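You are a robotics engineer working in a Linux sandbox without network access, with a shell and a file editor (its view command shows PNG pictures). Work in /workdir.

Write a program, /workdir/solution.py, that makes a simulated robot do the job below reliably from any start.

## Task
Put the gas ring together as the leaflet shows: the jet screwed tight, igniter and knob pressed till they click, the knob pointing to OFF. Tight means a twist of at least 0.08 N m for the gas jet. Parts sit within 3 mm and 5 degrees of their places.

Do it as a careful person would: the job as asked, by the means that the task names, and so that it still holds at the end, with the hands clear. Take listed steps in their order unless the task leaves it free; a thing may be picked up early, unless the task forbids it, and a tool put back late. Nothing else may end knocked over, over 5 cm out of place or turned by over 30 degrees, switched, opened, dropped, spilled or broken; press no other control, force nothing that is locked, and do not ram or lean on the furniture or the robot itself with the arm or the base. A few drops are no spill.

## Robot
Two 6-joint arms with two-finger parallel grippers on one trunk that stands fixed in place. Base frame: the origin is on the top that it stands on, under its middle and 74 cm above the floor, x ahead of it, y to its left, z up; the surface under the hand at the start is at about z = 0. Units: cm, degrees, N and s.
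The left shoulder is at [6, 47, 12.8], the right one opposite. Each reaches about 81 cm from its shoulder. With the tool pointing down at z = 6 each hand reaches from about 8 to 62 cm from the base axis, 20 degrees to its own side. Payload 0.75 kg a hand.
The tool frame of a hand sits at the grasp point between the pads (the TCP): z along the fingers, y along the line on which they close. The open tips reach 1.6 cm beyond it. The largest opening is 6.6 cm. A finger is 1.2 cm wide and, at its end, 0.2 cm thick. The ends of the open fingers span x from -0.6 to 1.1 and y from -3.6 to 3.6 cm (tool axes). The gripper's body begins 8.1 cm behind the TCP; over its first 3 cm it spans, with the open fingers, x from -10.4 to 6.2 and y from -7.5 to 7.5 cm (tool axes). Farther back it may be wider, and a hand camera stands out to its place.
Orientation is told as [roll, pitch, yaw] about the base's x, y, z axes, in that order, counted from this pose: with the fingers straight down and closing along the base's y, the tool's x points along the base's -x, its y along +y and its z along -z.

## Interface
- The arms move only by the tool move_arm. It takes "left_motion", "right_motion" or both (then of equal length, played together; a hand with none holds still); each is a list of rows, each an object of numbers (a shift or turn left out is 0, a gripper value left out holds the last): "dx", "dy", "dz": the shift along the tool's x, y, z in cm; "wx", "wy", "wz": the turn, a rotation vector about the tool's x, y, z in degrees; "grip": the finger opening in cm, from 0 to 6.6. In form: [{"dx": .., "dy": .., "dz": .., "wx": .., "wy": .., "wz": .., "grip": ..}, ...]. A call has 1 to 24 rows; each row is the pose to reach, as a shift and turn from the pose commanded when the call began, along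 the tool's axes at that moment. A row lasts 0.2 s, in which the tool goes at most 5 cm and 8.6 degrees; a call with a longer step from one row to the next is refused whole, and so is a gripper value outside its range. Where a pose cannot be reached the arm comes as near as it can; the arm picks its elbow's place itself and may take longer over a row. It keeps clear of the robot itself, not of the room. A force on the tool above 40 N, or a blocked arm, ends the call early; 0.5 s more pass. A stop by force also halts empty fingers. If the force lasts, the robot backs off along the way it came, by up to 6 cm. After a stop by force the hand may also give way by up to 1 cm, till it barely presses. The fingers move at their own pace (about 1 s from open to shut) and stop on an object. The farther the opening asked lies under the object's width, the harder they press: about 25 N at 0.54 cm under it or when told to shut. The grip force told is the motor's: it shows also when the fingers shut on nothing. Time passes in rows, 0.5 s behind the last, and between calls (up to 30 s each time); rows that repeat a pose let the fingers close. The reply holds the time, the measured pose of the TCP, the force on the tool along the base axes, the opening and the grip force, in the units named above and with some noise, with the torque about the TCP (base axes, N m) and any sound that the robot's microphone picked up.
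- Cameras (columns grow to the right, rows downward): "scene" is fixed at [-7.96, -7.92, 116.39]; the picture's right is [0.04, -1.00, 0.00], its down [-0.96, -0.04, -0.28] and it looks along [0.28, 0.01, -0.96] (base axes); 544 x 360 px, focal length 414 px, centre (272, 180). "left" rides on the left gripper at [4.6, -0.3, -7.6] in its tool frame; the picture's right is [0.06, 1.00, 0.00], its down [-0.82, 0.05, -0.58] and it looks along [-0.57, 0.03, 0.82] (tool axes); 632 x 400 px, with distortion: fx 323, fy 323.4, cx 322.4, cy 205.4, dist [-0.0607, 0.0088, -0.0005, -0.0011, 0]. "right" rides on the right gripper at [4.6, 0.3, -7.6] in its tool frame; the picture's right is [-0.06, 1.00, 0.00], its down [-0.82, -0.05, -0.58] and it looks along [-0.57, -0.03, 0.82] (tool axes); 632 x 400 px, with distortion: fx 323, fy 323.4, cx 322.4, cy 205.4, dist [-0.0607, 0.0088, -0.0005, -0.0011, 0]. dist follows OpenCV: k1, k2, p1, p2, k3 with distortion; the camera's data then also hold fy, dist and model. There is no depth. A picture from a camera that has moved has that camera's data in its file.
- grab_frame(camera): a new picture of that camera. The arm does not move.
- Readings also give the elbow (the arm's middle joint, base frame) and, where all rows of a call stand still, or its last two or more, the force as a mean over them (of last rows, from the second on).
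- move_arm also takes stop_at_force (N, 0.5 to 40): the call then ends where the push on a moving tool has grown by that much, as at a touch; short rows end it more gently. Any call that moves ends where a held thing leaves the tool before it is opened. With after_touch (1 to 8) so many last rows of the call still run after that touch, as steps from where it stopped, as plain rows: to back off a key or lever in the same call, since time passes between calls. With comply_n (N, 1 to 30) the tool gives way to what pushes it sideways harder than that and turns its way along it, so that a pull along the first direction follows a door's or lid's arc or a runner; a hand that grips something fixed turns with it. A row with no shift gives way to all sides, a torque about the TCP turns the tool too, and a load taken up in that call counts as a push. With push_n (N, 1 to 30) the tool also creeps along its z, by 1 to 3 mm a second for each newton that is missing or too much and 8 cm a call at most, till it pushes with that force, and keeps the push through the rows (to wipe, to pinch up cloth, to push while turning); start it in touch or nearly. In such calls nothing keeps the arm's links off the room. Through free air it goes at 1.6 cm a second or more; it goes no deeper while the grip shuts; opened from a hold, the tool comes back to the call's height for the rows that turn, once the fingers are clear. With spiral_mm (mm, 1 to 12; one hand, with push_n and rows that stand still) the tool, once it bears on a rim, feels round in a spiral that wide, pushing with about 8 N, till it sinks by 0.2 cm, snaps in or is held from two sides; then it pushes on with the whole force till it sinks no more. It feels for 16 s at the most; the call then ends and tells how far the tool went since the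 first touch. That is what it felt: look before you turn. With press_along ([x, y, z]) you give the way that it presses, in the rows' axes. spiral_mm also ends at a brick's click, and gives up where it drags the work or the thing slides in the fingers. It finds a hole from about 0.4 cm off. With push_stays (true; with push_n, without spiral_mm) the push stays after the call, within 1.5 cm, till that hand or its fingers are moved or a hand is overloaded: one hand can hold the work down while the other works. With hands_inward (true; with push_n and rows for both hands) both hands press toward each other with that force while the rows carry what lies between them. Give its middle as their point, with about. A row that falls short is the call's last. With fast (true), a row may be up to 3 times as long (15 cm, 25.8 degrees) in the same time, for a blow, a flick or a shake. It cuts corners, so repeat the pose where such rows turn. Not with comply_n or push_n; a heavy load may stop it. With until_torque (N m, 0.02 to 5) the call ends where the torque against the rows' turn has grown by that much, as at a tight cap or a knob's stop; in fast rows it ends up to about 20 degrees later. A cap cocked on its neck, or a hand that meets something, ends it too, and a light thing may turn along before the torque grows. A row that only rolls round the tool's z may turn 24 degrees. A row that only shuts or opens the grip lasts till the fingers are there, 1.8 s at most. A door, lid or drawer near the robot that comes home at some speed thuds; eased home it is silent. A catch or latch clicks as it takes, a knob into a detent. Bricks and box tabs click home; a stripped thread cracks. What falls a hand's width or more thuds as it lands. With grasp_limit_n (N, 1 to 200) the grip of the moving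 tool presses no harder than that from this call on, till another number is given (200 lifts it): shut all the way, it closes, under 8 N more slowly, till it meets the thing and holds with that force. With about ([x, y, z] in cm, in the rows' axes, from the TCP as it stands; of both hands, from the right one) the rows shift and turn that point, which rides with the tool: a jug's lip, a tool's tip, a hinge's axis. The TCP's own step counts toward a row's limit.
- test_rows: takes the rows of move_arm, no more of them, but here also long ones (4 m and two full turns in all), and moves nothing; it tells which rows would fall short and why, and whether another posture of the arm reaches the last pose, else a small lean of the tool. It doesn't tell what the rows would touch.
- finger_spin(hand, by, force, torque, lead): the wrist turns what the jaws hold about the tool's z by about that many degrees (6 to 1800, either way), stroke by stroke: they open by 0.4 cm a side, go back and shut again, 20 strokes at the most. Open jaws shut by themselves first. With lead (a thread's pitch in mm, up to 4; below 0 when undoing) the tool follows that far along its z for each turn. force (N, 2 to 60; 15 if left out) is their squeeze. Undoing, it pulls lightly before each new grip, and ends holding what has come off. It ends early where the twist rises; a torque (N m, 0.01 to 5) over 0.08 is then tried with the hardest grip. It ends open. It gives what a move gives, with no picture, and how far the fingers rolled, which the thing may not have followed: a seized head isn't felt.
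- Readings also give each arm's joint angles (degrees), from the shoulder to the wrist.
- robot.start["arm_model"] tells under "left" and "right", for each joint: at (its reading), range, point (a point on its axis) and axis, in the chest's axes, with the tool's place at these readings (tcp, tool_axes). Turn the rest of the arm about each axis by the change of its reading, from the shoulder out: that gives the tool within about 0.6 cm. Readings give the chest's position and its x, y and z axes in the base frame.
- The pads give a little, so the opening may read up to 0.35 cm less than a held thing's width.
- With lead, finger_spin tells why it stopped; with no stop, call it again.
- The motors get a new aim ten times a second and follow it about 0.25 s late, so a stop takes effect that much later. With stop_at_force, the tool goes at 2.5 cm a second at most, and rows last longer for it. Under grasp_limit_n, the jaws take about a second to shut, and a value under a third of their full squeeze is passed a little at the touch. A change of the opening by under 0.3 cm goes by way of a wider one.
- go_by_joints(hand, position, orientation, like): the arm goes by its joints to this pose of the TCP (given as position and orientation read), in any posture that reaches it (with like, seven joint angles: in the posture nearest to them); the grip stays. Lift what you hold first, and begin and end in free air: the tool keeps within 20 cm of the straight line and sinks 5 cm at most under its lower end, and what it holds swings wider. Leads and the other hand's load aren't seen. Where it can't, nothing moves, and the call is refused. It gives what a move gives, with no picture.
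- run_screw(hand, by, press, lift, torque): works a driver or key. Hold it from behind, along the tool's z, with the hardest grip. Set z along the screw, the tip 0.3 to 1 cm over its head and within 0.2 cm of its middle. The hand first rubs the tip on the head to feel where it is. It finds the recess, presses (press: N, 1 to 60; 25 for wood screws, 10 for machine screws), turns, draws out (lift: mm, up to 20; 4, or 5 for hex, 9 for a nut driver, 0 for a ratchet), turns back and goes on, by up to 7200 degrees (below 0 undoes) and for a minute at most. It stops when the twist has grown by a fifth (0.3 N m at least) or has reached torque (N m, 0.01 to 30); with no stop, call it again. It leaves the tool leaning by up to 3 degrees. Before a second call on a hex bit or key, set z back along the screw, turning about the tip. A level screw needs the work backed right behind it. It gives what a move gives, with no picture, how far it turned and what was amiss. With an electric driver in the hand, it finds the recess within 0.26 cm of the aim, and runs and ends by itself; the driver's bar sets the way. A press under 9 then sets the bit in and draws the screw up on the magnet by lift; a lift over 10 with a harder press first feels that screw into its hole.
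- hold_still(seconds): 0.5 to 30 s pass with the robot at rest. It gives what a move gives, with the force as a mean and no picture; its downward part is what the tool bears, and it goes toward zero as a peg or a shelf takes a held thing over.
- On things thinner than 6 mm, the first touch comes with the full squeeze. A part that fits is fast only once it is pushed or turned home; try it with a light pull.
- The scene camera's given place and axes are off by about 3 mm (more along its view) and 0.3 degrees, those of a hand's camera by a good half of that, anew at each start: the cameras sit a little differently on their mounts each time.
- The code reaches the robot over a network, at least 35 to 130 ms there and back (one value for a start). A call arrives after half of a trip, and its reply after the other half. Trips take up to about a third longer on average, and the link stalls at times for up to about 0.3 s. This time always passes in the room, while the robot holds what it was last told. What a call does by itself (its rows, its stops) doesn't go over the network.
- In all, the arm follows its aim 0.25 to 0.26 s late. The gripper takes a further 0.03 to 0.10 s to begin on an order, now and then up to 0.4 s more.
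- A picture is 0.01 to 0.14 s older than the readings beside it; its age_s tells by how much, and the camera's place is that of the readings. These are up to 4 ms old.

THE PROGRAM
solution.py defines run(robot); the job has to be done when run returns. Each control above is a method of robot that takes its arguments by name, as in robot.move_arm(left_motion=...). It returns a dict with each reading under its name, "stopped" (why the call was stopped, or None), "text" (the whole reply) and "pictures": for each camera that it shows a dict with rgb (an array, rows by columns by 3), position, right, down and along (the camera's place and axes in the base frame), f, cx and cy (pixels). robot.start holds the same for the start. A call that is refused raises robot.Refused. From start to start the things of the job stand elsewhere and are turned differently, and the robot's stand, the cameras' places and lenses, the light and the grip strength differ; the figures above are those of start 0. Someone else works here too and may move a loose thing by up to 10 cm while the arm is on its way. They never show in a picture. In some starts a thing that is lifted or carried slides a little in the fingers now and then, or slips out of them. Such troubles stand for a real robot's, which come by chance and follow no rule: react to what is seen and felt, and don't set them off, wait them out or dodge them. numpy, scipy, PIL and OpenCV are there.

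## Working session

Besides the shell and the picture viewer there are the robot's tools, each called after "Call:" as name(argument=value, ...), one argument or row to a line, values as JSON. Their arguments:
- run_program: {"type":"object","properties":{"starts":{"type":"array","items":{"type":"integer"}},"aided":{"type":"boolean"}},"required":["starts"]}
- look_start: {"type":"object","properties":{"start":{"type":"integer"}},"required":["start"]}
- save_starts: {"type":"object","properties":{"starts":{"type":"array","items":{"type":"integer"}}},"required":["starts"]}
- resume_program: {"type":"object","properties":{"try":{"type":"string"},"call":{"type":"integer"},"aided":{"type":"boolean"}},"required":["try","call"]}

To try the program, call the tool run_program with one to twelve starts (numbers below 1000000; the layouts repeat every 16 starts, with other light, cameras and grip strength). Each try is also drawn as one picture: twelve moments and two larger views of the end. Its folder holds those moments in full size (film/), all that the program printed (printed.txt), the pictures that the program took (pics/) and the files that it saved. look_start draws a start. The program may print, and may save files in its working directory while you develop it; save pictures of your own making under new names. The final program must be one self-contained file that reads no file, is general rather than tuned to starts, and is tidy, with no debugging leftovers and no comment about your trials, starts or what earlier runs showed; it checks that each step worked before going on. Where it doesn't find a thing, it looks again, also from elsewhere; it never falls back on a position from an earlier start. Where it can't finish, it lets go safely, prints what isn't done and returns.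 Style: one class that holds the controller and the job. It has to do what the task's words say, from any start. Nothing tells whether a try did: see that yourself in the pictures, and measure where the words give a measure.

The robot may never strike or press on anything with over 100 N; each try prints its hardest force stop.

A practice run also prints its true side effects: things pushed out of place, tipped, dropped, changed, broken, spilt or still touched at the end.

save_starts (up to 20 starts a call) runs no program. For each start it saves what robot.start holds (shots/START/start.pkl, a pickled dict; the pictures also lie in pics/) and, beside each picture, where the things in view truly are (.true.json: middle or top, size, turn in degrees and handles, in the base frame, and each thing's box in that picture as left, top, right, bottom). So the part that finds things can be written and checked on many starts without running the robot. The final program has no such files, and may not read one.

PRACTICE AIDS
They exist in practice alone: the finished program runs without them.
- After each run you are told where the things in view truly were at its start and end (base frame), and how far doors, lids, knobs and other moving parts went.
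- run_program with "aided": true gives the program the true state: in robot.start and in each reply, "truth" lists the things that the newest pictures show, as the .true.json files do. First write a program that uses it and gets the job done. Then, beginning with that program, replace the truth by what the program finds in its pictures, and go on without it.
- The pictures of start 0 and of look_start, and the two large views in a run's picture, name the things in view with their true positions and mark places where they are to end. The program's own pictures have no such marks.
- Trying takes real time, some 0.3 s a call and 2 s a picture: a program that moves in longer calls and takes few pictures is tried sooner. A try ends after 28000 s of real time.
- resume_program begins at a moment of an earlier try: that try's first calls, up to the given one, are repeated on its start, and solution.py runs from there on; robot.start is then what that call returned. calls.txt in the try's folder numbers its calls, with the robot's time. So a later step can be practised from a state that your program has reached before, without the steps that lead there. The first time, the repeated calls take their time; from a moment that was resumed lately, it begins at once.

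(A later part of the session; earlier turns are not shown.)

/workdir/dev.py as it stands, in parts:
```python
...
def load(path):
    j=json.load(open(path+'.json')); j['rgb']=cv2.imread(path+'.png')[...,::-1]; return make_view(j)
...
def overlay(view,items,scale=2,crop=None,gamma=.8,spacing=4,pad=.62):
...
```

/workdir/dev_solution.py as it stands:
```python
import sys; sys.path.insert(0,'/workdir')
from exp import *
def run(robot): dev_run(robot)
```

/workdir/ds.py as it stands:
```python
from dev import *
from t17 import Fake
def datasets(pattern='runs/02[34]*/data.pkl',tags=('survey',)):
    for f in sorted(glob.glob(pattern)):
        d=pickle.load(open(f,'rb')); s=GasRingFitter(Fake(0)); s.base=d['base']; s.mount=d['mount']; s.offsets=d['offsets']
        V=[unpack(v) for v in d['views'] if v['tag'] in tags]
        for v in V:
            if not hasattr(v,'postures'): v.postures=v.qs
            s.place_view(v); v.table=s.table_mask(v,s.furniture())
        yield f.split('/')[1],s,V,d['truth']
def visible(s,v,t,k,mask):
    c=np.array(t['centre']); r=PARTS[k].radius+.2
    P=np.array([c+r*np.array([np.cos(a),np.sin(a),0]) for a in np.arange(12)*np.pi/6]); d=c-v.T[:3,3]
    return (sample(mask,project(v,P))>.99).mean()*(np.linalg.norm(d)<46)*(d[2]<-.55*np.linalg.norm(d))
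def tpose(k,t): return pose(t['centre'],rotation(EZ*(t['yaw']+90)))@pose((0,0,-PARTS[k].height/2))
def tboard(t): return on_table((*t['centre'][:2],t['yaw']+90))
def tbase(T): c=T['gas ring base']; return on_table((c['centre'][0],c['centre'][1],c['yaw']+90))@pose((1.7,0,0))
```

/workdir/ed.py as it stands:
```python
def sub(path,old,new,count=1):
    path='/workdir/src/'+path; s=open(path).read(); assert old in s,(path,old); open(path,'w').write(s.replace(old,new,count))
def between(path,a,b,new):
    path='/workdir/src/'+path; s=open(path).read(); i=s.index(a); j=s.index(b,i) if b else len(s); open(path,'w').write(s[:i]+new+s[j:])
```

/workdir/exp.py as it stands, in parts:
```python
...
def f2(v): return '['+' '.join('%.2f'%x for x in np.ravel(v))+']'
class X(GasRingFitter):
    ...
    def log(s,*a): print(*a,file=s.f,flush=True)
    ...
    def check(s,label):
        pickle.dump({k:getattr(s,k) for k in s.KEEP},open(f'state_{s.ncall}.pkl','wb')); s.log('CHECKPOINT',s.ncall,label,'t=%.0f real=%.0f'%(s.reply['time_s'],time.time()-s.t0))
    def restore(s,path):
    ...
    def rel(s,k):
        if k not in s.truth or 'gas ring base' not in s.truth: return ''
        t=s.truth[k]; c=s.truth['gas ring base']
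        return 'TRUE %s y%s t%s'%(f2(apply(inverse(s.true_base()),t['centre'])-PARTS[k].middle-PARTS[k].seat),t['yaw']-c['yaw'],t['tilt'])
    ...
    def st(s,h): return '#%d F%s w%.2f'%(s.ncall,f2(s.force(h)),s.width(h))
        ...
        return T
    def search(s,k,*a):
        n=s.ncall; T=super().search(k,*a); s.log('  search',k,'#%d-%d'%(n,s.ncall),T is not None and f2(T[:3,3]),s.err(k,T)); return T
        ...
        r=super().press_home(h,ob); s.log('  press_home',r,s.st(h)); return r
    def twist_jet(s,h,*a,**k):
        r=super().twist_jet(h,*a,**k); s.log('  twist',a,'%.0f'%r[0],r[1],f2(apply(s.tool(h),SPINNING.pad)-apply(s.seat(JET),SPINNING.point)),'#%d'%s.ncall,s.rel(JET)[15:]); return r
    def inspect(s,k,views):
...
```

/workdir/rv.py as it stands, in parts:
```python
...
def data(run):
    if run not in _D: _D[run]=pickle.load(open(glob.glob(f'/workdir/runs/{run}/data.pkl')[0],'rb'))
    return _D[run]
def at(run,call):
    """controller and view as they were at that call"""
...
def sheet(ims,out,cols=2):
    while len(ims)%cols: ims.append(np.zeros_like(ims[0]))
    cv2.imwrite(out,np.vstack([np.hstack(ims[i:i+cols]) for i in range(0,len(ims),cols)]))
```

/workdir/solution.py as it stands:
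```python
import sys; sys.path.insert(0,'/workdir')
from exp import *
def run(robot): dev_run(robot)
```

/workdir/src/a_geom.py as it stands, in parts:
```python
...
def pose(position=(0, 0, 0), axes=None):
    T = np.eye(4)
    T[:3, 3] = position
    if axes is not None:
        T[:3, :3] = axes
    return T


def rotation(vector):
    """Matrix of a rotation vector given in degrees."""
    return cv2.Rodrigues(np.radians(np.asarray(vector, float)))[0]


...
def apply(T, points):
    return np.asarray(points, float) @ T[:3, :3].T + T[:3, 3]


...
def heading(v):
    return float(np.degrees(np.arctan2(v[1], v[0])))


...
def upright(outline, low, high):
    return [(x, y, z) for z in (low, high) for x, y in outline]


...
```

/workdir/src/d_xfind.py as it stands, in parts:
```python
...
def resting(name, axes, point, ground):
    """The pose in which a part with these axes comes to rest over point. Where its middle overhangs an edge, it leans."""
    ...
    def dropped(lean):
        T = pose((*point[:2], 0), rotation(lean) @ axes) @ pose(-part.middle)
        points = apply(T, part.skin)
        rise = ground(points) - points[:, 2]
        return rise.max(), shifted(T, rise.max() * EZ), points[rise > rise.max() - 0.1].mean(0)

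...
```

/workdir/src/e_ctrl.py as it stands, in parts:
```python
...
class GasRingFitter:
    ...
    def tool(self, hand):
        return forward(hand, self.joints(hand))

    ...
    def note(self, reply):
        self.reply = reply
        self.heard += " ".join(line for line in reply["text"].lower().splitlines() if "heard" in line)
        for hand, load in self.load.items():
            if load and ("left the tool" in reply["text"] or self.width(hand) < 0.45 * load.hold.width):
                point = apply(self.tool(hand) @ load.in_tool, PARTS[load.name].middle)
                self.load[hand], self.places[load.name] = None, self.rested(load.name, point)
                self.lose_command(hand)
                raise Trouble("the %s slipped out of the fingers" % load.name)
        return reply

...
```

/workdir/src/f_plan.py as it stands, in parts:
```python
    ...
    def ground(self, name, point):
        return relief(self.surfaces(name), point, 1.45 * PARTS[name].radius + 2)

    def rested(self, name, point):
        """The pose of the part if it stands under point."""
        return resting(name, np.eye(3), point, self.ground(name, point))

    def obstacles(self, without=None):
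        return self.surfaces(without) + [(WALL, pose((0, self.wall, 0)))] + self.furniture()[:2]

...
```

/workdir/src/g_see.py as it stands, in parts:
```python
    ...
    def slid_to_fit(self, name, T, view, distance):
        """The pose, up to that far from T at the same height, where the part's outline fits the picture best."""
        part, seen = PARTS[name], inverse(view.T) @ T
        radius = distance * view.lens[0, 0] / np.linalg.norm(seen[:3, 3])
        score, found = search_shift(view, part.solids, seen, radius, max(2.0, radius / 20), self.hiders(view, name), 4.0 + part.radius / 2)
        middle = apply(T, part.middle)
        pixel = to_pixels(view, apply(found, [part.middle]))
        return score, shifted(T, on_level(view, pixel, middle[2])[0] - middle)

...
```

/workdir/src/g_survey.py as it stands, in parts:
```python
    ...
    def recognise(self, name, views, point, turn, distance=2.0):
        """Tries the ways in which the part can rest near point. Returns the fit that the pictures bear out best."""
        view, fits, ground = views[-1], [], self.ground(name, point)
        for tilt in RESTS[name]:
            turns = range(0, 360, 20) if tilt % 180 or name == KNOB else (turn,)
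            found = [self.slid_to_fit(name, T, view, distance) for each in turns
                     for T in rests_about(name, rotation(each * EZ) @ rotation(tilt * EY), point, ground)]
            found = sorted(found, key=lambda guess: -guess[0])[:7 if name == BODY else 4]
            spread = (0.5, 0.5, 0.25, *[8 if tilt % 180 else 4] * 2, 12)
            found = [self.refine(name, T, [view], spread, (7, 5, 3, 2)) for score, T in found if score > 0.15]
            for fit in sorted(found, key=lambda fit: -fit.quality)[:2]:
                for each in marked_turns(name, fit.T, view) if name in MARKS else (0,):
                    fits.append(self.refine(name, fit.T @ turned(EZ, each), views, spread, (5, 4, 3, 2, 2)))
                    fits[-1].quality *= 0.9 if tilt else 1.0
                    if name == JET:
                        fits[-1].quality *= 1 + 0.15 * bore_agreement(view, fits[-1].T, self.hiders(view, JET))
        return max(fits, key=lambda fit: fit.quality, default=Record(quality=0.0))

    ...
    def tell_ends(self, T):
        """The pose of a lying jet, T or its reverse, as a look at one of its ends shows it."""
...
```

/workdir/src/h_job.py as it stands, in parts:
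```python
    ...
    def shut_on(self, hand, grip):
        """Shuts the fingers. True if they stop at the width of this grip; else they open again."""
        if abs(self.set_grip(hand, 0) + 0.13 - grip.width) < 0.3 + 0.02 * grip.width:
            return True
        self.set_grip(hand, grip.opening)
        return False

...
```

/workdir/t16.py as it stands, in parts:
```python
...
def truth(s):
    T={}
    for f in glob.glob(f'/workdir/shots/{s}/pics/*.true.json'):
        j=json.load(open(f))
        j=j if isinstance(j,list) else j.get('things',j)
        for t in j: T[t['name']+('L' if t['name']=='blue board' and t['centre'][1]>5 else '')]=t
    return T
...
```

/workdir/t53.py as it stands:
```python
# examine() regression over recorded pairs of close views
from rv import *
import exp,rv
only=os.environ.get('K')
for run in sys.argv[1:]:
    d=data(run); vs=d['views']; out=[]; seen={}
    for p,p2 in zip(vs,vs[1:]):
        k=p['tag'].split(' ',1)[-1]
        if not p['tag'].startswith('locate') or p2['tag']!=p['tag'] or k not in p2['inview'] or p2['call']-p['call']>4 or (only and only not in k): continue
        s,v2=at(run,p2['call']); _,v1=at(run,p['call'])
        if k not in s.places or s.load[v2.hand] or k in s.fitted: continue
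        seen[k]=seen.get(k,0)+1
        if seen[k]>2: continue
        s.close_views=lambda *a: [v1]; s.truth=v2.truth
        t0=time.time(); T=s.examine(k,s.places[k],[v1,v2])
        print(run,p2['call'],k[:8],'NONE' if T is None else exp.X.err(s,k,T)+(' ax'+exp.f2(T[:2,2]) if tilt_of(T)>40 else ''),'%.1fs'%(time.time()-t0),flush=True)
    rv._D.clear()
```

```bash
cd /workdir; python - <<'E'
from ed import *
sub('g_see.py','max(2.0, radius / 20)','max(2, round(radius / 20))')
sub('e_ctrl.py','''                point = apply(self.tool(hand) @ load.in_tool, PARTS[load.name].middle)
                self.load[hand], self.places[load.name] = None, self.rested(load.name, point)
''','''                self.load[hand], self.places[load.name] = None, self.dropped(load.name, self.tool(hand) @ load.in_tool)
''')
between('f_plan.py','    def rested(self','    def obstacles(','''    def dropped(self, name, T):
        """The pose of the part if it falls from T and stands upright."""
        point = apply(T, PARTS[name].middle)
        return resting(name, rotation(heading(T[:2, 0]) * EZ), point, self.ground(name, point))

''')
sub('g_survey.py','''            turns = range(0, 360, 20) if tilt % 180 or name == KNOB else (turn,)
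''','''            turns = range(0, 360, 20) if tilt % 180 or name == KNOB else turn + np.arange(0, 90, 10 if name == SUPPORT else 90)
''')
E
grep -n "rested" src/*.py exp.py; python - <<'E'
s=open('/workdir/exp.py').read()
s=s.replace("    def twist_jet(s,h,*a,**k):","    def shut_on(s,h,g):\n        r=super().shut_on(h,g); s.gf=s.reply[h+'_grip_force']\n        if not r: s.log('  shut_on failed',s.st(h))\n        return r\n    def twist_jet(s,h,*a,**k):")
s=s.replace("s.rel(JET)[15:]); return r","'g%.0f'%s.gf,s.rel(JET)[15:]); return r")
s=s.replace("    def search(s,k,*a):","    def tell_ends(s,T):\n        s.tag='ends gas jet'; R=super().tell_ends(T); s.log('  tell_ends',f2(T[:3,2]),f2(R[:3,2]),'#%d'%s.ncall); return R\n    def search(s,k,*a):")
open('/workdir/exp.py','w').write(s)
E
K=supp python t53.py 032_start7 029_start4 032_start33; K=jet /usr/bin/time -f %MkB python t53.py 032_start33 032_start0
```

```text
032_start7 360 pan supp err[-0.09 0.11 -0.01] T0/0 y0 1.2s
032_start7 372 pan supp err[-0.11 0.09 0.04] T0/0 y0 1.5s
029_start4 362 pan supp err[-0.35 0.59 0.15] T4/3 y1 1.4s
029_start4 411 pan supp err[0.22 0.50 0.06] T0/0 y1 0.3s
032_start33 367 pan supp err[-0.19 -0.04 0.04] T0/0 y1 1.0sbash: /usr/bin/time: No such file or directory
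```

```bash
cd /workdir; cat > build.py <<'E'
import glob
src=''.join(open(f).read() for f in sorted(glob.glob('/workdir/src/[a-z]_*.py')))
open('/workdir/final.py','w').write(src); compile(src,'final.py','exec'); print(len(src.splitlines()),'lines')
E
python build.py; cat > summ.sh <<'E'
for d in /workdir/runs/$1_*; do echo "== $(basename $d) $(date -r $d/solution.py +%T) $(date -r $d/log.txt +%T)"; grep -h "TROUBLE\|^END\|^survey\|search\|tell_ends\|failed\|press_home False\|Error\|INSPECT.*False" $d/log.txt | cut -c1-140; grep -h "CHECKPOINT" $d/log.txt | awk '{printf "%s:%s ",$2,$(NF-1)}'; echo; grep -h "twist" $d/log.txt | awk '{printf "%s%s ",$4,substr($5,1,1)} END{print $10}'; done
E
cp dev_solution.py solution.py
```

```text
2087 lines
```

Call:
run_program(
  starts=[0,5,10,12,15,8],
  aided=true,
)

```text
start 0: the program ran to its end; ended at 752 s after 500 calls; force stops 0; side effects: none; picture: runs/033_start0/film.png
truly, at the start (base frame, cm): gas ring base middle [35.0, -6.0, 3.8], turned -90.0 degrees; drip bowl middle [45.4, -42.7, 1.9], turned -170.0 degrees; burner body middle [17.5, -25.4, 1.7], turned -56.0 degrees; flame crown middle [22.4, -43.5, 1.7], turned -23.0 degrees; burner cover middle [25.0, -54.6, 0.9], turned -160.0 degrees; pan support middle [41.1, 32.6, 2.9], turned 155.0 degrees; gas jet middle [23.1, 39.9, 0.8], turned 174.0 degrees; control knob middle [15.4, 32.8, 1.2], turned 121.0 degrees; blue board middle [34.4, 25.1, 1.0], turned -95.0 degrees; blue board middle [33.6, -38.7, 0.5], turned -84.0 degrees; leaflet middle [61.6, -3.4, 13.3], turned -92.0 degrees
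truly, at the end (base frame, cm): gas ring base middle [35.0, -6.0, 3.8], turned -90.0 degrees; drip bowl middle [36.7, -6.0, 5.5], turned -90.0 degrees; flame crown middle [36.8, -5.9, 8.1], turned -1.0 degrees; burner cover middle [36.8, -5.9, 8.8], turned -61.0 degrees; pan support middle [36.7, -6.0, 8.4], turned 90.0 degrees; control knob middle [24.2, -6.0, 7.4], turned -89.0 degrees; blue board middle [33.6, -38.6, 0.5], turned -84.0 degrees; blue board middle [34.4, 25.1, 1.0], turned -95.0 degrees
The gas ring is put together.

start 5: the program ran to its end; ended at 634 s after 456 calls; force stops 0; side effects: none; picture: runs/033_start5/film.png
truly, at the start (base frame, cm): gas ring base middle [34.3, 4.7, 3.8], turned -90.0 degrees; drip bowl middle [35.3, -45.7, 1.6], turned -69.0 degrees; burner body middle [49.5, -28.4, 2.7], turned -111.0 degrees; flame crown middle [20.6, -31.9, 1.3], turned -132.0 degrees; burner cover middle [20.2, -24.2, 1.7], turned -1.0 degrees; pan support middle [34.4, 33.8, 3.4], turned 71.0 degrees; gas jet middle [33.5, 53.9, 0.9], turned 71.0 degrees; control knob middle [46.2, 46.2, 2.2], turned 75.0 degrees; blue board middle [38.5, 36.9, 1.0], turned -114.0 degrees; leaflet middle [60.7, 4.5, 13.3], turned -88.0 degrees; blue board middle [37.3, -28.9, 0.5], turned -66.0 degrees
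truly, at the end (base frame, cm): gas ring base middle [34.3, 4.7, 3.8], turned -90.0 degrees; drip bowl middle [35.9, 4.7, 5.5], turned -93.0 degrees; burner body middle [36.0, 4.8, 6.3], turned -79.0 degrees; flame crown middle [36.0, 4.8, 8.1], turned -160.0 degrees; burner cover middle [36.0, 4.8, 8.8], turned 64.0 degrees; pan support middle [36.0, 4.7, 8.4], turned 0.0 degrees; igniter middle [32.3, 4.8, 6.4], turned -102.0 degrees; control knob middle [23.5, 4.8, 7.4], turned -91.0 degrees; blue board middle [38.5, 36.9, 1.0], turned -114.0 degrees; blue board middle [37.3, -28.9, 0.5], turned -66.0 degrees
The gas ring is put together.

start 10: the program ran to its end; ended at 679 s after 476 calls; force stops 0; side effects: none; picture: runs/033_start10/film.png
truly, at the start (base frame, cm): gas ring base middle [35.0, 4.0, 3.8], turned -90.0 degrees; drip bowl middle [32.5, -19.0, 1.9], turned 115.0 degrees; burner body middle [12.9, -25.9, 1.7], turned -110.0 degrees; flame crown middle [17.8, -15.1, 1.2], turned 168.0 degrees; burner cover middle [24.1, -40.9, 1.7], turned 100.0 degrees; pan support middle [39.4, 31.3, 3.4], turned -94.0 degrees; gas jet middle [19.9, 27.3, 1.9], turned 91.0 degrees; control knob middle [20.8, 43.7, 2.2], turned 178.0 degrees; blue board middle [35.0, 32.6, 1.0], turned -94.0 degrees; blue board middle [33.8, -26.5, 0.5], turned -78.0 degrees; leaflet middle [60.7, 0.1, 13.3], turned -89.0 degrees
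truly, at the end (base frame, cm): gas ring base middle [35.0, 4.0, 3.8], turned -90.0 degrees; drip bowl middle [36.8, 4.1, 5.5], turned -90.0 degrees; flame crown middle [36.8, 4.1, 8.1], turned 123.0 degrees; burner cover middle [36.8, 4.1, 8.8], turned 175.0 degrees; pan support middle [36.8, 3.9, 8.4], turned -180.0 degrees; igniter middle [33.0, 4.0, 6.4], turned 159.0 degrees; control knob middle [24.2, 4.0, 7.4], turned -91.0 degrees; blue board middle [35.0, 32.6, 1.0], turned -94.0 degrees; blue board middle [33.8, -26.5, 0.5], turned -78.0 degrees
The gas ring is put together.

start 12: the program ran to its end; ended at 645 s after 448 calls; force stops 0; side effects: none; picture: runs/033_start12/film.png
truly, at the start (base frame, cm): gas ring base middle [35.0, -1.0, 3.8], turned -90.0 degrees; drip bowl middle [39.6, -23.1, 1.9], turned -172.0 degrees; burner body middle [17.8, -29.0, 1.7], turned 60.0 degrees; flame crown middle [13.8, -14.2, 0.7], turned 19.0 degrees; burner cover middle [17.8, -38.3, 0.7], turned 21.0 degrees; pan support middle [36.0, 27.5, 3.4], turned 177.0 degrees; gas jet middle [17.8, 14.0, 0.9], turned -107.0 degrees; control knob middle [25.0, 47.9, 1.2], turned -119.0 degrees; blue board middle [36.5, -29.6, 0.5], turned -81.0 degrees; blue board middle [33.8, 31.1, 1.0], turned -94.0 degrees; leaflet middle [61.5, -0.6, 13.3], turned -91.0 degrees
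truly, at the end (base frame, cm): gas ring base middle [35.0, -1.0, 3.8], turned -90.0 degrees; drip bowl middle [36.8, -1.0, 5.5], turned -90.0 degrees; burner body middle [36.7, -1.0, 6.3], turned 59.0 degrees; flame crown middle [36.7, -0.9, 8.1], turned 1.0 degrees; burner cover middle [36.7, -0.9, 8.8], turned -115.0 degrees; pan support middle [36.7, -1.0, 8.4], turned 90.0 degrees; igniter middle [33.0, -1.0, 6.4], turned 3.0 degrees; control knob middle [24.2, -1.0, 7.4], turned -91.0 degrees; blue board middle [33.8, 31.1, 1.0], turned -94.0 degrees; blue board middle [36.5, -29.6, 0.5], turned -81.0 degrees
The gas ring is put together.

start 15: the program ran to its end; ended at 610 s after 230 calls; force stops 0; side effects: none; picture: runs/033_start15/film.png
truly, at the start (base frame, cm): gas ring base middle [33.8, 8.3, 3.8], turned -91.0 degrees; drip bowl middle [51.5, -28.3, 1.9], turned -38.0 degrees; burner body middle [17.8, -17.0, 1.7], turned -7.0 degrees; flame crown middle [29.8, -10.8, 1.7], turned 118.0 degrees; burner cover middle [24.6, -36.2, 1.7], turned -127.0 degrees; pan support middle [38.5, 36.2, 3.4], turned -99.0 degrees; gas jet middle [21.5, 28.6, 1.9], turned 129.0 degrees; igniter middle [22.9, 54.4, 0.5], turned 171.0 degrees; control knob middle [15.7, 27.2, 1.2], turned 167.0 degrees; blue board middle [36.6, -22.2, 0.5], turned -81.0 degrees; blue board middle [34.2, 37.9, 1.0], turned -99.0 degrees; leaflet middle [61.2, 9.7, 13.3], turned -88.0 degrees
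truly, at the end (base frame, cm): gas ring base middle [33.8, 8.3, 3.8], turned -91.0 degrees; drip bowl middle [35.6, 8.2, 5.5], turned -91.0 degrees; burner body middle [17.8, -17.0, 1.7], turned -7.0 degrees; flame crown middle [29.8, -10.8, 1.7], turned 118.0 degrees; burner cover middle [24.6, -36.2, 1.7], turned -127.0 degrees; pan support middle [38.5, 36.2, 3.4], turned -99.0 degrees; igniter middle [22.9, 54.4, 0.5], turned 171.0 degrees; control knob middle [15.7, 27.2, 1.2], turned 167.0 degrees; blue board middle [34.2, 37.9, 1.0], turned -99.0 degrees; blue board middle [36.6, -22.2, 0.5], turned -81.0 degrees; leaflet middle [61.2, 9.7, 13.3], turned -88.0 degrees
^^^^^^^^^^^^^^^^^^^^^^^^^^^^^^^^^^^^^^^^^
  File "/tmp/_all_1000.py", line 977, in play
    reply = self.note(self.robot.move_arm(**{hand + "_motion": rows}, **options))
  File "/workdir/exp.py", line 16, in note
    s.ncall+=1; s.upd(r); s.guard()
                          ~~~~~~~^^
  File "/workdir/exp.py", line 11, in guard
    if time.time()-s.t0>s.LIMIT or s.ntrouble>s.TROUBLES or os.path.exists('/workdir/STOP'): raise SystemError('dev guard')
                                                                                             ^^^^^^^^^^^^^^^^^^^^^^^^^^^^^^
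SystemError: dev guard

start 8: the program ran to its end; ended at 803 s after 544 calls; force stops 0; side effects: none; picture: runs/033_start8/film.png
truly, at the start (base frame, cm): gas ring base middle [28.3, -6.3, 3.8], turned -92.0 degrees; drip bowl middle [38.8, -46.9, 1.9], turned -108.0 degrees; burner body middle [20.8, -49.1, 2.7], turned -143.0 degrees; flame crown middle [24.2, -31.4, 1.7], turned 24.0 degrees; burner cover middle [14.1, -25.3, 1.4], turned 18.0 degrees; pan support middle [36.9, 30.1, 2.9], turned 22.0 degrees; gas jet middle [32.8, 10.2, 0.9], turned -135.0 degrees; control knob middle [10.9, 14.4, 1.2], turned 71.0 degrees; blue board middle [29.7, 24.6, 1.0], turned -90.0 degrees; blue board middle [28.8, -38.0, 0.5], turned -87.0 degrees
truly, at the end (base frame, cm): gas ring base middle [28.3, -6.3, 3.8], turned -92.0 degrees; drip bowl middle [30.0, -6.4, 5.5], turned -89.0 degrees; burner body middle [30.0, -6.4, 6.3], turned -92.0 degrees; flame crown middle [30.0, -6.3, 8.1], turned 55.0 degrees; burner cover middle [30.1, -6.3, 8.8], turned -31.0 degrees; pan support middle [29.9, -6.3, 8.4], turned -92.0 degrees; igniter middle [26.3, -6.3, 6.4], turned -13.0 degrees; control knob middle [17.5, -5.9, 7.4], turned -93.0 degrees; blue board middle [28.8, -38.0, 0.5], turned -87.0 degrees; blue board middle [29.7, 24.6, 1.0], turned -90.0 degrees; leaflet middle [56.4, -4.8, 13.3], turned -90.0 degrees
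The gas ring is put together.
```

```bash
cd /workdir; bash summ.sh 033
```

```text
== 033_start0 22:27:48 22:48:50
survey: wall-base 63.7 boards 2 missing []
  tell_ends [-0.04 -0.96 0.27] [0.06 0.97 -0.25] #80
!! TROUBLE in try_part #84 the gas jet is not where it was
  tell_ends [-0.04 -0.98 0.19] [0.08 0.98 -0.18] #91
INSPECT gas jet #118 q0.78 SEEN [-12.63 5.00 0.59] y149.9 t0.6 TRUE [-12.70 4.90 0.45] y179.0 t0 False
  press_home False #457 F[-1.50 0.30 2.10] w1.30
  press_home False #470 F[1.00 -2.50 3.50] w1.30
END t=752 real=1261 calls 500 cpu=98 mem=282 8
74:t=141 200:t=365 242:t=427 273:t=463 313:t=504 348:t=545 383:t=585 418:t=623 
288F 288F 288F 221T 5T 4T 15F 14F g25
== 033_start10 22:27:23 22:45:25
survey: wall-base 63.8 boards 2 missing []
INSPECT control knob #430 q0.80 SEEN [0.62 4.68 -0.09] y-120.1 t0.3 TRUE [0.60 4.70 -0.15] y239.0 t0 False
END t=679 real=1080 calls 476 cpu=69 mem=263 8
65:t=122 176:t=311 211:t=353 246:t=403 290:t=458 329:t=500 363:t=540 401:t=583 
288F 288F 288F 1T 24F 188T 8T 7T 15F 15F g26
== 033_start12 22:27:23 22:45:16
survey: wall-base 63.6 boards 2 missing []
END t=645 real=1071 calls 448 cpu=72 mem=283 8
70:t=127 172:t=303 212:t=348 254:t=398 293:t=459 326:t=497 360:t=541 407:t=593 
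288F 288F 288F 260T 24F 214T 1T 1T 15F 15F g29
== 033_start15 22:27:23 22:43:42
survey: wall-base 64.3 boards 2 missing []
!! TROUBLE in try_part #193 the igniter cannot be gripped where it lies
!! TROUBLE in try_part #197 the igniter cannot be gripped where it lies
!! TROUBLE in try_part #201 the igniter cannot be gripped where it lies
!! TROUBLE in try_part #205 the igniter cannot be gripped where it lies
!! TROUBLE in try_part #209 the igniter cannot be gripped where it lies
!! TROUBLE in try_part #213 the igniter cannot be gripped where it lies
!! TROUBLE in try_part #217 the igniter cannot be gripped where it lies
!! TROUBLE in try_part #221 the igniter cannot be gripped where it lies
!! TROUBLE in try_part #225 the igniter cannot be gripped where it lies
!! TROUBLE in try_part #229 the igniter cannot be gripped where it lies
    if time.time()-s.t0>s.LIMIT or s.ntrouble>s.TROUBLES or os.path.exists('/workdir/STOP'): raise SystemError('dev guard')
SystemError: dev guard
END t=582 real=977 calls 230 cpu=269 mem=284 2
71:t=126 151:t=267 188:t=330 
287F 288F 288F 233T 1T 2T 15F 15F g29
== 033_start5 22:27:23 22:45:13
survey: wall-base 62.9 boards 2 missing []
!! TROUBLE in try_part #292 the flame crown slipped out of the fingers
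  examine failed flame crown #297 2 [32.06 -5.90 6.00] err[2.86 5.20 5.91] T0/180
END t=634 real=1068 calls 456 cpu=72 mem=302 8
66:t=112 163:t=294 205:t=340 240:t=378 278:t=436 325:t=493 360:t=530 404:t=575 
288F 288F 288F 269T 24F 209T 4T 1T 15F 15F g31
== 033_start8 22:27:48 22:49:18
survey: wall-base 64.1 boards 2 missing []
INSPECT drip bowl #204 q0.58 SEEN [0.01 0.09 -0.02] y3.5 t0.1 TRUE [-0.00 0.06 0.12] y5.0 t0 False
INSPECT drip bowl #209 q0.83 SEEN [-0.01 0.09 -0.05] y5.6 t0.4 TRUE [-0.00 0.06 0.12] y5.0 t0 False
INSPECT drip bowl #209 q0.83 SEEN [-0.01 0.09 -0.05] y5.7 t0.4 TRUE [-0.00 0.06 0.12] y5.0 t0 False
  press_home False #432 F[0.80 -0.50 -0.20] w4.78
!! TROUBLE in try_part #467 the control knob is not where it was
  examine failed control knob #472 2 [10.66 14.60 0.12] err[4.37 6.31 0.07] T1/0 y7
INSPECT control knob #502 q0.41 SEEN [0.71 4.57 -0.02] y-148.5 t1.8 TRUE [0.64 4.55 -0.15] y211.0 t0 False
END t=803 real=1290 calls 544 cpu=79 mem=271 8
76:t=147 170:t=319 246:t=428 282:t=477 322:t=530 350:t=556 389:t=592 456:t=676 
288F 288F 288F 282T 5T 1T 15F 15F g22
```

```bash
cd /workdir; sed -n '/CHECKPOINT 278/,/CHECKPOINT 325/p' runs/033_start5/log.txt | grep -v "^     base" | cut -c1-150;  sed -n '/CHECKPOINT 170/,/CHECKPOINT 246/p' runs/033_start8/log.txt | grep -v "^     base" | cut -c1-150; sed -n '/CHECKPOINT 163/,/CHECKPOINT 205/p' runs/033_start5/log.txt | grep -v "^     base\|^  load" | cut -c1-150
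```

```text
CHECKPOINT 278 flame crown t=436 real=713
located flame crown #282 [21.05 -31.43 0.89] err[0.32 0.41 0.19] T14/13
approach flame crown right tilt -20 cost 1.4 pad [0.35 1.05] goal [35.87 5.14 7.43] T0 real=720
  down q0.80 err[0.30 0.39 0.11] T13/13 miss [-0.03 -0.04 -0.06 -0.36 -0.27 -0.06] #288 F[0.00 0.90 0.50] w6.62
  load q0.78 s0.86 [0.05 0.00 -0.00 0.07 -0.10 -0.06] err[0.27 0.39 0.07] T13/13 #291 F[-0.70 0.20 -1.80] w5.88
    #292 t=459.2 ['heard: thud', 'stopped in row 24 (right hand): the held thing left the tool; the commanded pose is now the measured one']
!! TROUBLE in try_part #292 the flame crown slipped out of the fingers
  examine failed flame crown #297 2 [32.06 -5.90 6.00] err[2.86 5.20 5.91] T0/180
located flame crown #301 [29.39 -10.65 0.11] err[0.19 0.45 0.02] T1/180
approach flame crown right tilt -20 cost 1.7 pad [0.35 1.05] goal [35.87 5.14 7.43] T0 real=759
  down q0.79 err[0.15 0.45 -0.01] T1/180 miss [-0.04 0.05 0.04 0.28 0.02 -0.02] #308 F[-0.20 -1.40 0.80] w6.54
  load q0.80 s0.95 [-0.02 0.00 0.01 -0.08 -0.33 0.08] err[0.19 0.46 -0.00] T1/180 #311 F[-0.40 0.30 -2.80] w5.89
  load q0.77 s0.89 [0.03 -0.00 -0.05 0.01 0.39 -0.01] err[-0.11 0.35 0.00] T1/179 #313 F[-2.80 -3.80 -1.70] w5.89
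      SEEN [-0.07 0.00 2.84] y-29.6 t0.5 TRUE [-0.10 0.10 2.86] y-69.0 t179
  load q0.78 s0.88 [-0.00 -0.00 -0.01 -0.03 0.14 0.03] err[-0.06 0.40 -0.03] T0/180 #316 F[2.80 4.30 -0.50] w5.89
      SEEN [0.04 0.01 1.30] y-30.1 t0.0 TRUE [0.00 0.00 1.36] y-70.0 t180
  lined up [-0.01 -0.02 0.81 -0.49 0.22 0.19] #318 F[-0.40 -2.60 -0.30] w5.89
  lowered 0.07 [0.09 0.08 0.07 0.22 -0.14 -0.17] #320 F[2.30 4.30 -0.10] w5.89 TRUE [0.10 0.10 0.06] y-70.0 t180
  load q0.67 s0.81 [-0.01 0.01 0.05 0.25 -0.70 -0.23] err[-0.09 0.40 -0.03] T1/180 #321 F[2.30 4.30 -0.10] w5.89
      SEEN [0.11 0.09 0.01] y-29.9 t1.0 TRUE [0.10 0.10 0.06] y-70.0 t180
  press_home True #321 F[2.30 4.30 -0.10] w5.89
INSPECT flame crown #325 q0.76 SEEN [0.06 0.02 -0.01] y-29.9 t0.3 TRUE [0.00 0.10 0.06] y-70.0 t180 True
CHECKPOINT 325 burner cover t=493 real=803
CHECKPOINT 170 drip bowl t=319 real=430
located drip bowl #174 [38.11 -46.85 1.16] err[-0.69 0.04 0.08] T0/0 y-0
approach drip bowl right tilt 0 cost 0.1 pad [0.35 1.05] goal [29.66 -6.42 4.57] T0 real=439
  down q0.59 err[-0.66 -0.09 0.04] T1/0 y-1 miss [-0.03 0.01 -0.13 -0.12 0.20 0.01] #184 F[2.10 -0.20 -1.00] w5.60
  load q0.42 s0.47 [0.03 -0.01 -0.01 0.81 -0.44 0.19] err[-0.70 -0.06 0.05] T1/0 y-1 #187 F[0.30 -0.20 -3.60] w3.95
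  load q0.53 s0.77 [0.01 0.01 0.01 0.12 -0.09 -0.15] err[-0.27 -0.10 -0.09] T0/0 y-2 #189 F[0.80 0.30 0.10] w3.95
      SEEN [-0.43 0.12 3.65] y0.5 t0.2 TRUE [-0.40 0.15 3.71] y1.0 t0
  load q0.49 s0.67 [-0.08 -0.03 -0.02 -0.29 0.57 -0.67] err[-0.21 -0.07 0.02] T1/0 y-0 #191 F[0.90 0.00 0.10] w3.95
      SEEN [0.06 0.00 2.07] y0.9 t0.5 TRUE [0.00 -0.04 2.12] y0.0 t0
  lined up [0.02 -0.01 1.76 -0.41 1.15 -0.05] #195 F[1.00 1.80 -3.10] w3.95
  lowered 0.74 [0.11 0.02 0.74 0.28 -0.47 0.06] #198 F[1.50 2.30 -0.90] w3.95 TRUE [-0.00 0.06 0.81] y0.0 t1
    #199 t=369.0 ['the right tool went since the first touch: [-0.27, 0.04, -0.09]']
  SPIRAL [-0.20 0.14 -0.86 0.09 -1.20 -2.05] #199 F[0.90 -8.00 6.10] w3.95 TRUE [-0.20 0.15 0.12] y0.0 t0
  load q0.59 s0.85 [0.07 0.03 -0.12 -1.03 1.06 -1.41] err[-0.25 -0.13 -0.06] T0/0 y-2 #200 F[0.90 -8.00 6.10] w3.95
      SEEN [-0.16 0.12 -0.04] y-0.5 t0.8 TRUE [-0.20 0.15 0.12] y0.0 t0
  press_home True #200 F[0.90 -8.00 6.10] w3.95
INSPECT drip bowl #204 q0.58 SEEN [0.01 0.09 -0.02] y3.5 t0.1 TRUE [-0.00 0.06 0.12] y5.0 t0 False
INSPECT drip bowl #209 q0.83 SEEN [-0.01 0.09 -0.05] y5.6 t0.4 TRUE [-0.00 0.06 0.12] y5.0 t0 False
INSPECT drip bowl #209 q0.83 SEEN [-0.01 0.09 -0.05] y5.7 t0.4 TRUE [-0.00 0.06 0.12] y5.0 t0 False
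located drip bowl #209 [29.73 -6.39 4.52] err[-0.27 -0.08 -0.16] T0/0 y-0
approach drip bowl right tilt 0 cost 0.2 pad [0.35 1.05] goal [29.73 -6.47 4.57] T0 real=533
  down q0.57 err[-0.24 -0.06 -0.08] T0/0 y-0 miss [-0.02 -0.02 -0.12 0.17 0.09 -0.07] #218 F[0.80 1.80 -2.10] w5.59
  load q0.51 s0.66 [0.04 -0.01 -0.06 -0.30 -0.05 1.44] err[-0.18 -0.04 0.00] T0/0 y-2 #221 F[0.30 0.80 -3.20] w3.88
  load q0.51 s0.69 [0.01 -0.01 0.00 -0.06 -0.06 0.27] err[-0.19 -0.00 0.01] T0/0 y-2 #223 F[0.10 0.30 -2.50] w3.88
      SEEN [-0.04 -0.07 3.24] y0.0 t0.2 TRUE [-0.09 -0.14 3.31] y1.0 t0
  load q0.47 s0.61 [-0.00 0.01 -0.00 0.07 0.03 0.00] err[-0.18 -0.11 -0.01] T1/1 y-2 #229 F[1.20 3.40 -2.40] w3.88
      SEEN [0.03 0.10 1.94] y0.1 t0.3 TRUE [-0.10 0.06 2.02] y1.0 t1
  lined up [-0.01 -0.06 1.61 -0.84 0.11 0.05] #237 F[0.80 1.10 -2.40] w3.88
  lowered 0.82 [0.05 0.20 0.81 0.79 -0.19 0.01] #240 F[0.70 3.00 -1.10] w3.88 TRUE [-0.10 0.06 0.91] y1.0 t1
    #241 t=424.7 ['the right tool went since the first touch: [-0.07, 0.01, -0.07]']
  SPIRAL [-0.03 0.04 -0.89 -0.10 -1.22 -3.26] #241 F[4.50 -4.10 10.50] w3.91 TRUE [-0.10 0.16 0.12] y1.0 t0
  load q0.55 s0.75 [0.10 -0.00 -0.08 -1.39 0.61 -4.51] err[-0.25 -0.11 -0.05] T1/0 y-1 #242 F[4.50 -4.10 10.50] w3.91
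      SEEN [-0.08 0.09 -0.02] y1.3 t1.0 TRUE [-0.10 0.16 0.12] y1.0 t0
  press_home True #242 F[4.50 -4.10 10.50] w3.91
INSPECT drip bowl #246 q0.60 SEEN [0.02 -0.04 0.03] y0.6 t1.3 TRUE [-0.00 0.06 0.12] y3.0 t0 True
CHECKPOINT 246 igniter t=428 real=620
CHECKPOINT 163 drip bowl t=294 real=452
located drip bowl #168 [35.81 -45.36 0.97] err[0.55 0.25 0.18] T7/7 y0
approach drip bowl right tilt -15 cost 1.8 pad [0.35 1.05] goal [35.84 5.25 4.57] T0 real=462
  down q0.52 err[0.58 0.25 0.05] T7/7 y-0 miss [0.00 -0.08 -0.00 0.00 0.27 -0.07] #176 F[0.80 -0.70 1.50] w5.60
      SEEN [-0.31 0.17 3.45] y1.1 t0.4 TRUE [-0.40 0.30 3.52] y0.0 t1
      SEEN [0.01 0.24 1.94] y1.6 t0.5 TRUE [-0.10 0.10 2.02] y-1.0 t0
  lined up [-0.01 0.00 1.65 -1.09 0.64 0.02] #195 F[2.10 1.50 -2.30] w3.89
  lowered 0.00 [0.14 0.14 0.00 0.15 -0.21 -0.02] #200 F[2.70 4.70 2.70] w3.89 TRUE [0.00 0.00 0.12] y-2.0 t0
      SEEN [0.20 0.15 -0.01] y-0.2 t0.4 TRUE [0.00 0.00 0.12] y-2.0 t0
  press_home True #201 F[2.70 4.70 2.70] w3.89
INSPECT drip bowl #205 q0.40 SEEN [0.13 0.14 -0.05] y-0.1 t1.7 TRUE [0.00 0.00 0.12] y-2.0 t0 True
CHECKPOINT 205 igniter t=340 real=521
```

```bash
cd /workdir; cat > t54.py <<'E'
from rv import *
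ims=[]
run='033_start5'; d=data(run); cs=[p['call'] for p in d['views'] if 278<p['call']<=325]; print(cs)
for c in cs[:12]:
    s,v=at(run,c); l=s.load[v.hand]; t=v.truth[CROWN]; T=v.tool@l.in_tool if l else pose(np.array(t['centre'])-(0,0,.6))
    im=overlay(v,[(PARTS[CROWN].solids,T)],crop=400,pad=.8,spacing=60); cv2.putText(im,'%d t%d'%(c,t['tilt']),(5,20),0,.7,(0,0,255),2); ims.append(im)
sheet(ims,'v/a.png',4)
E
python t54.py
```

```text
[280, 282, 284, 286, 291, 295, 297, 299, 301, 303, 306, 311, 313, 316, 321, 325]
```

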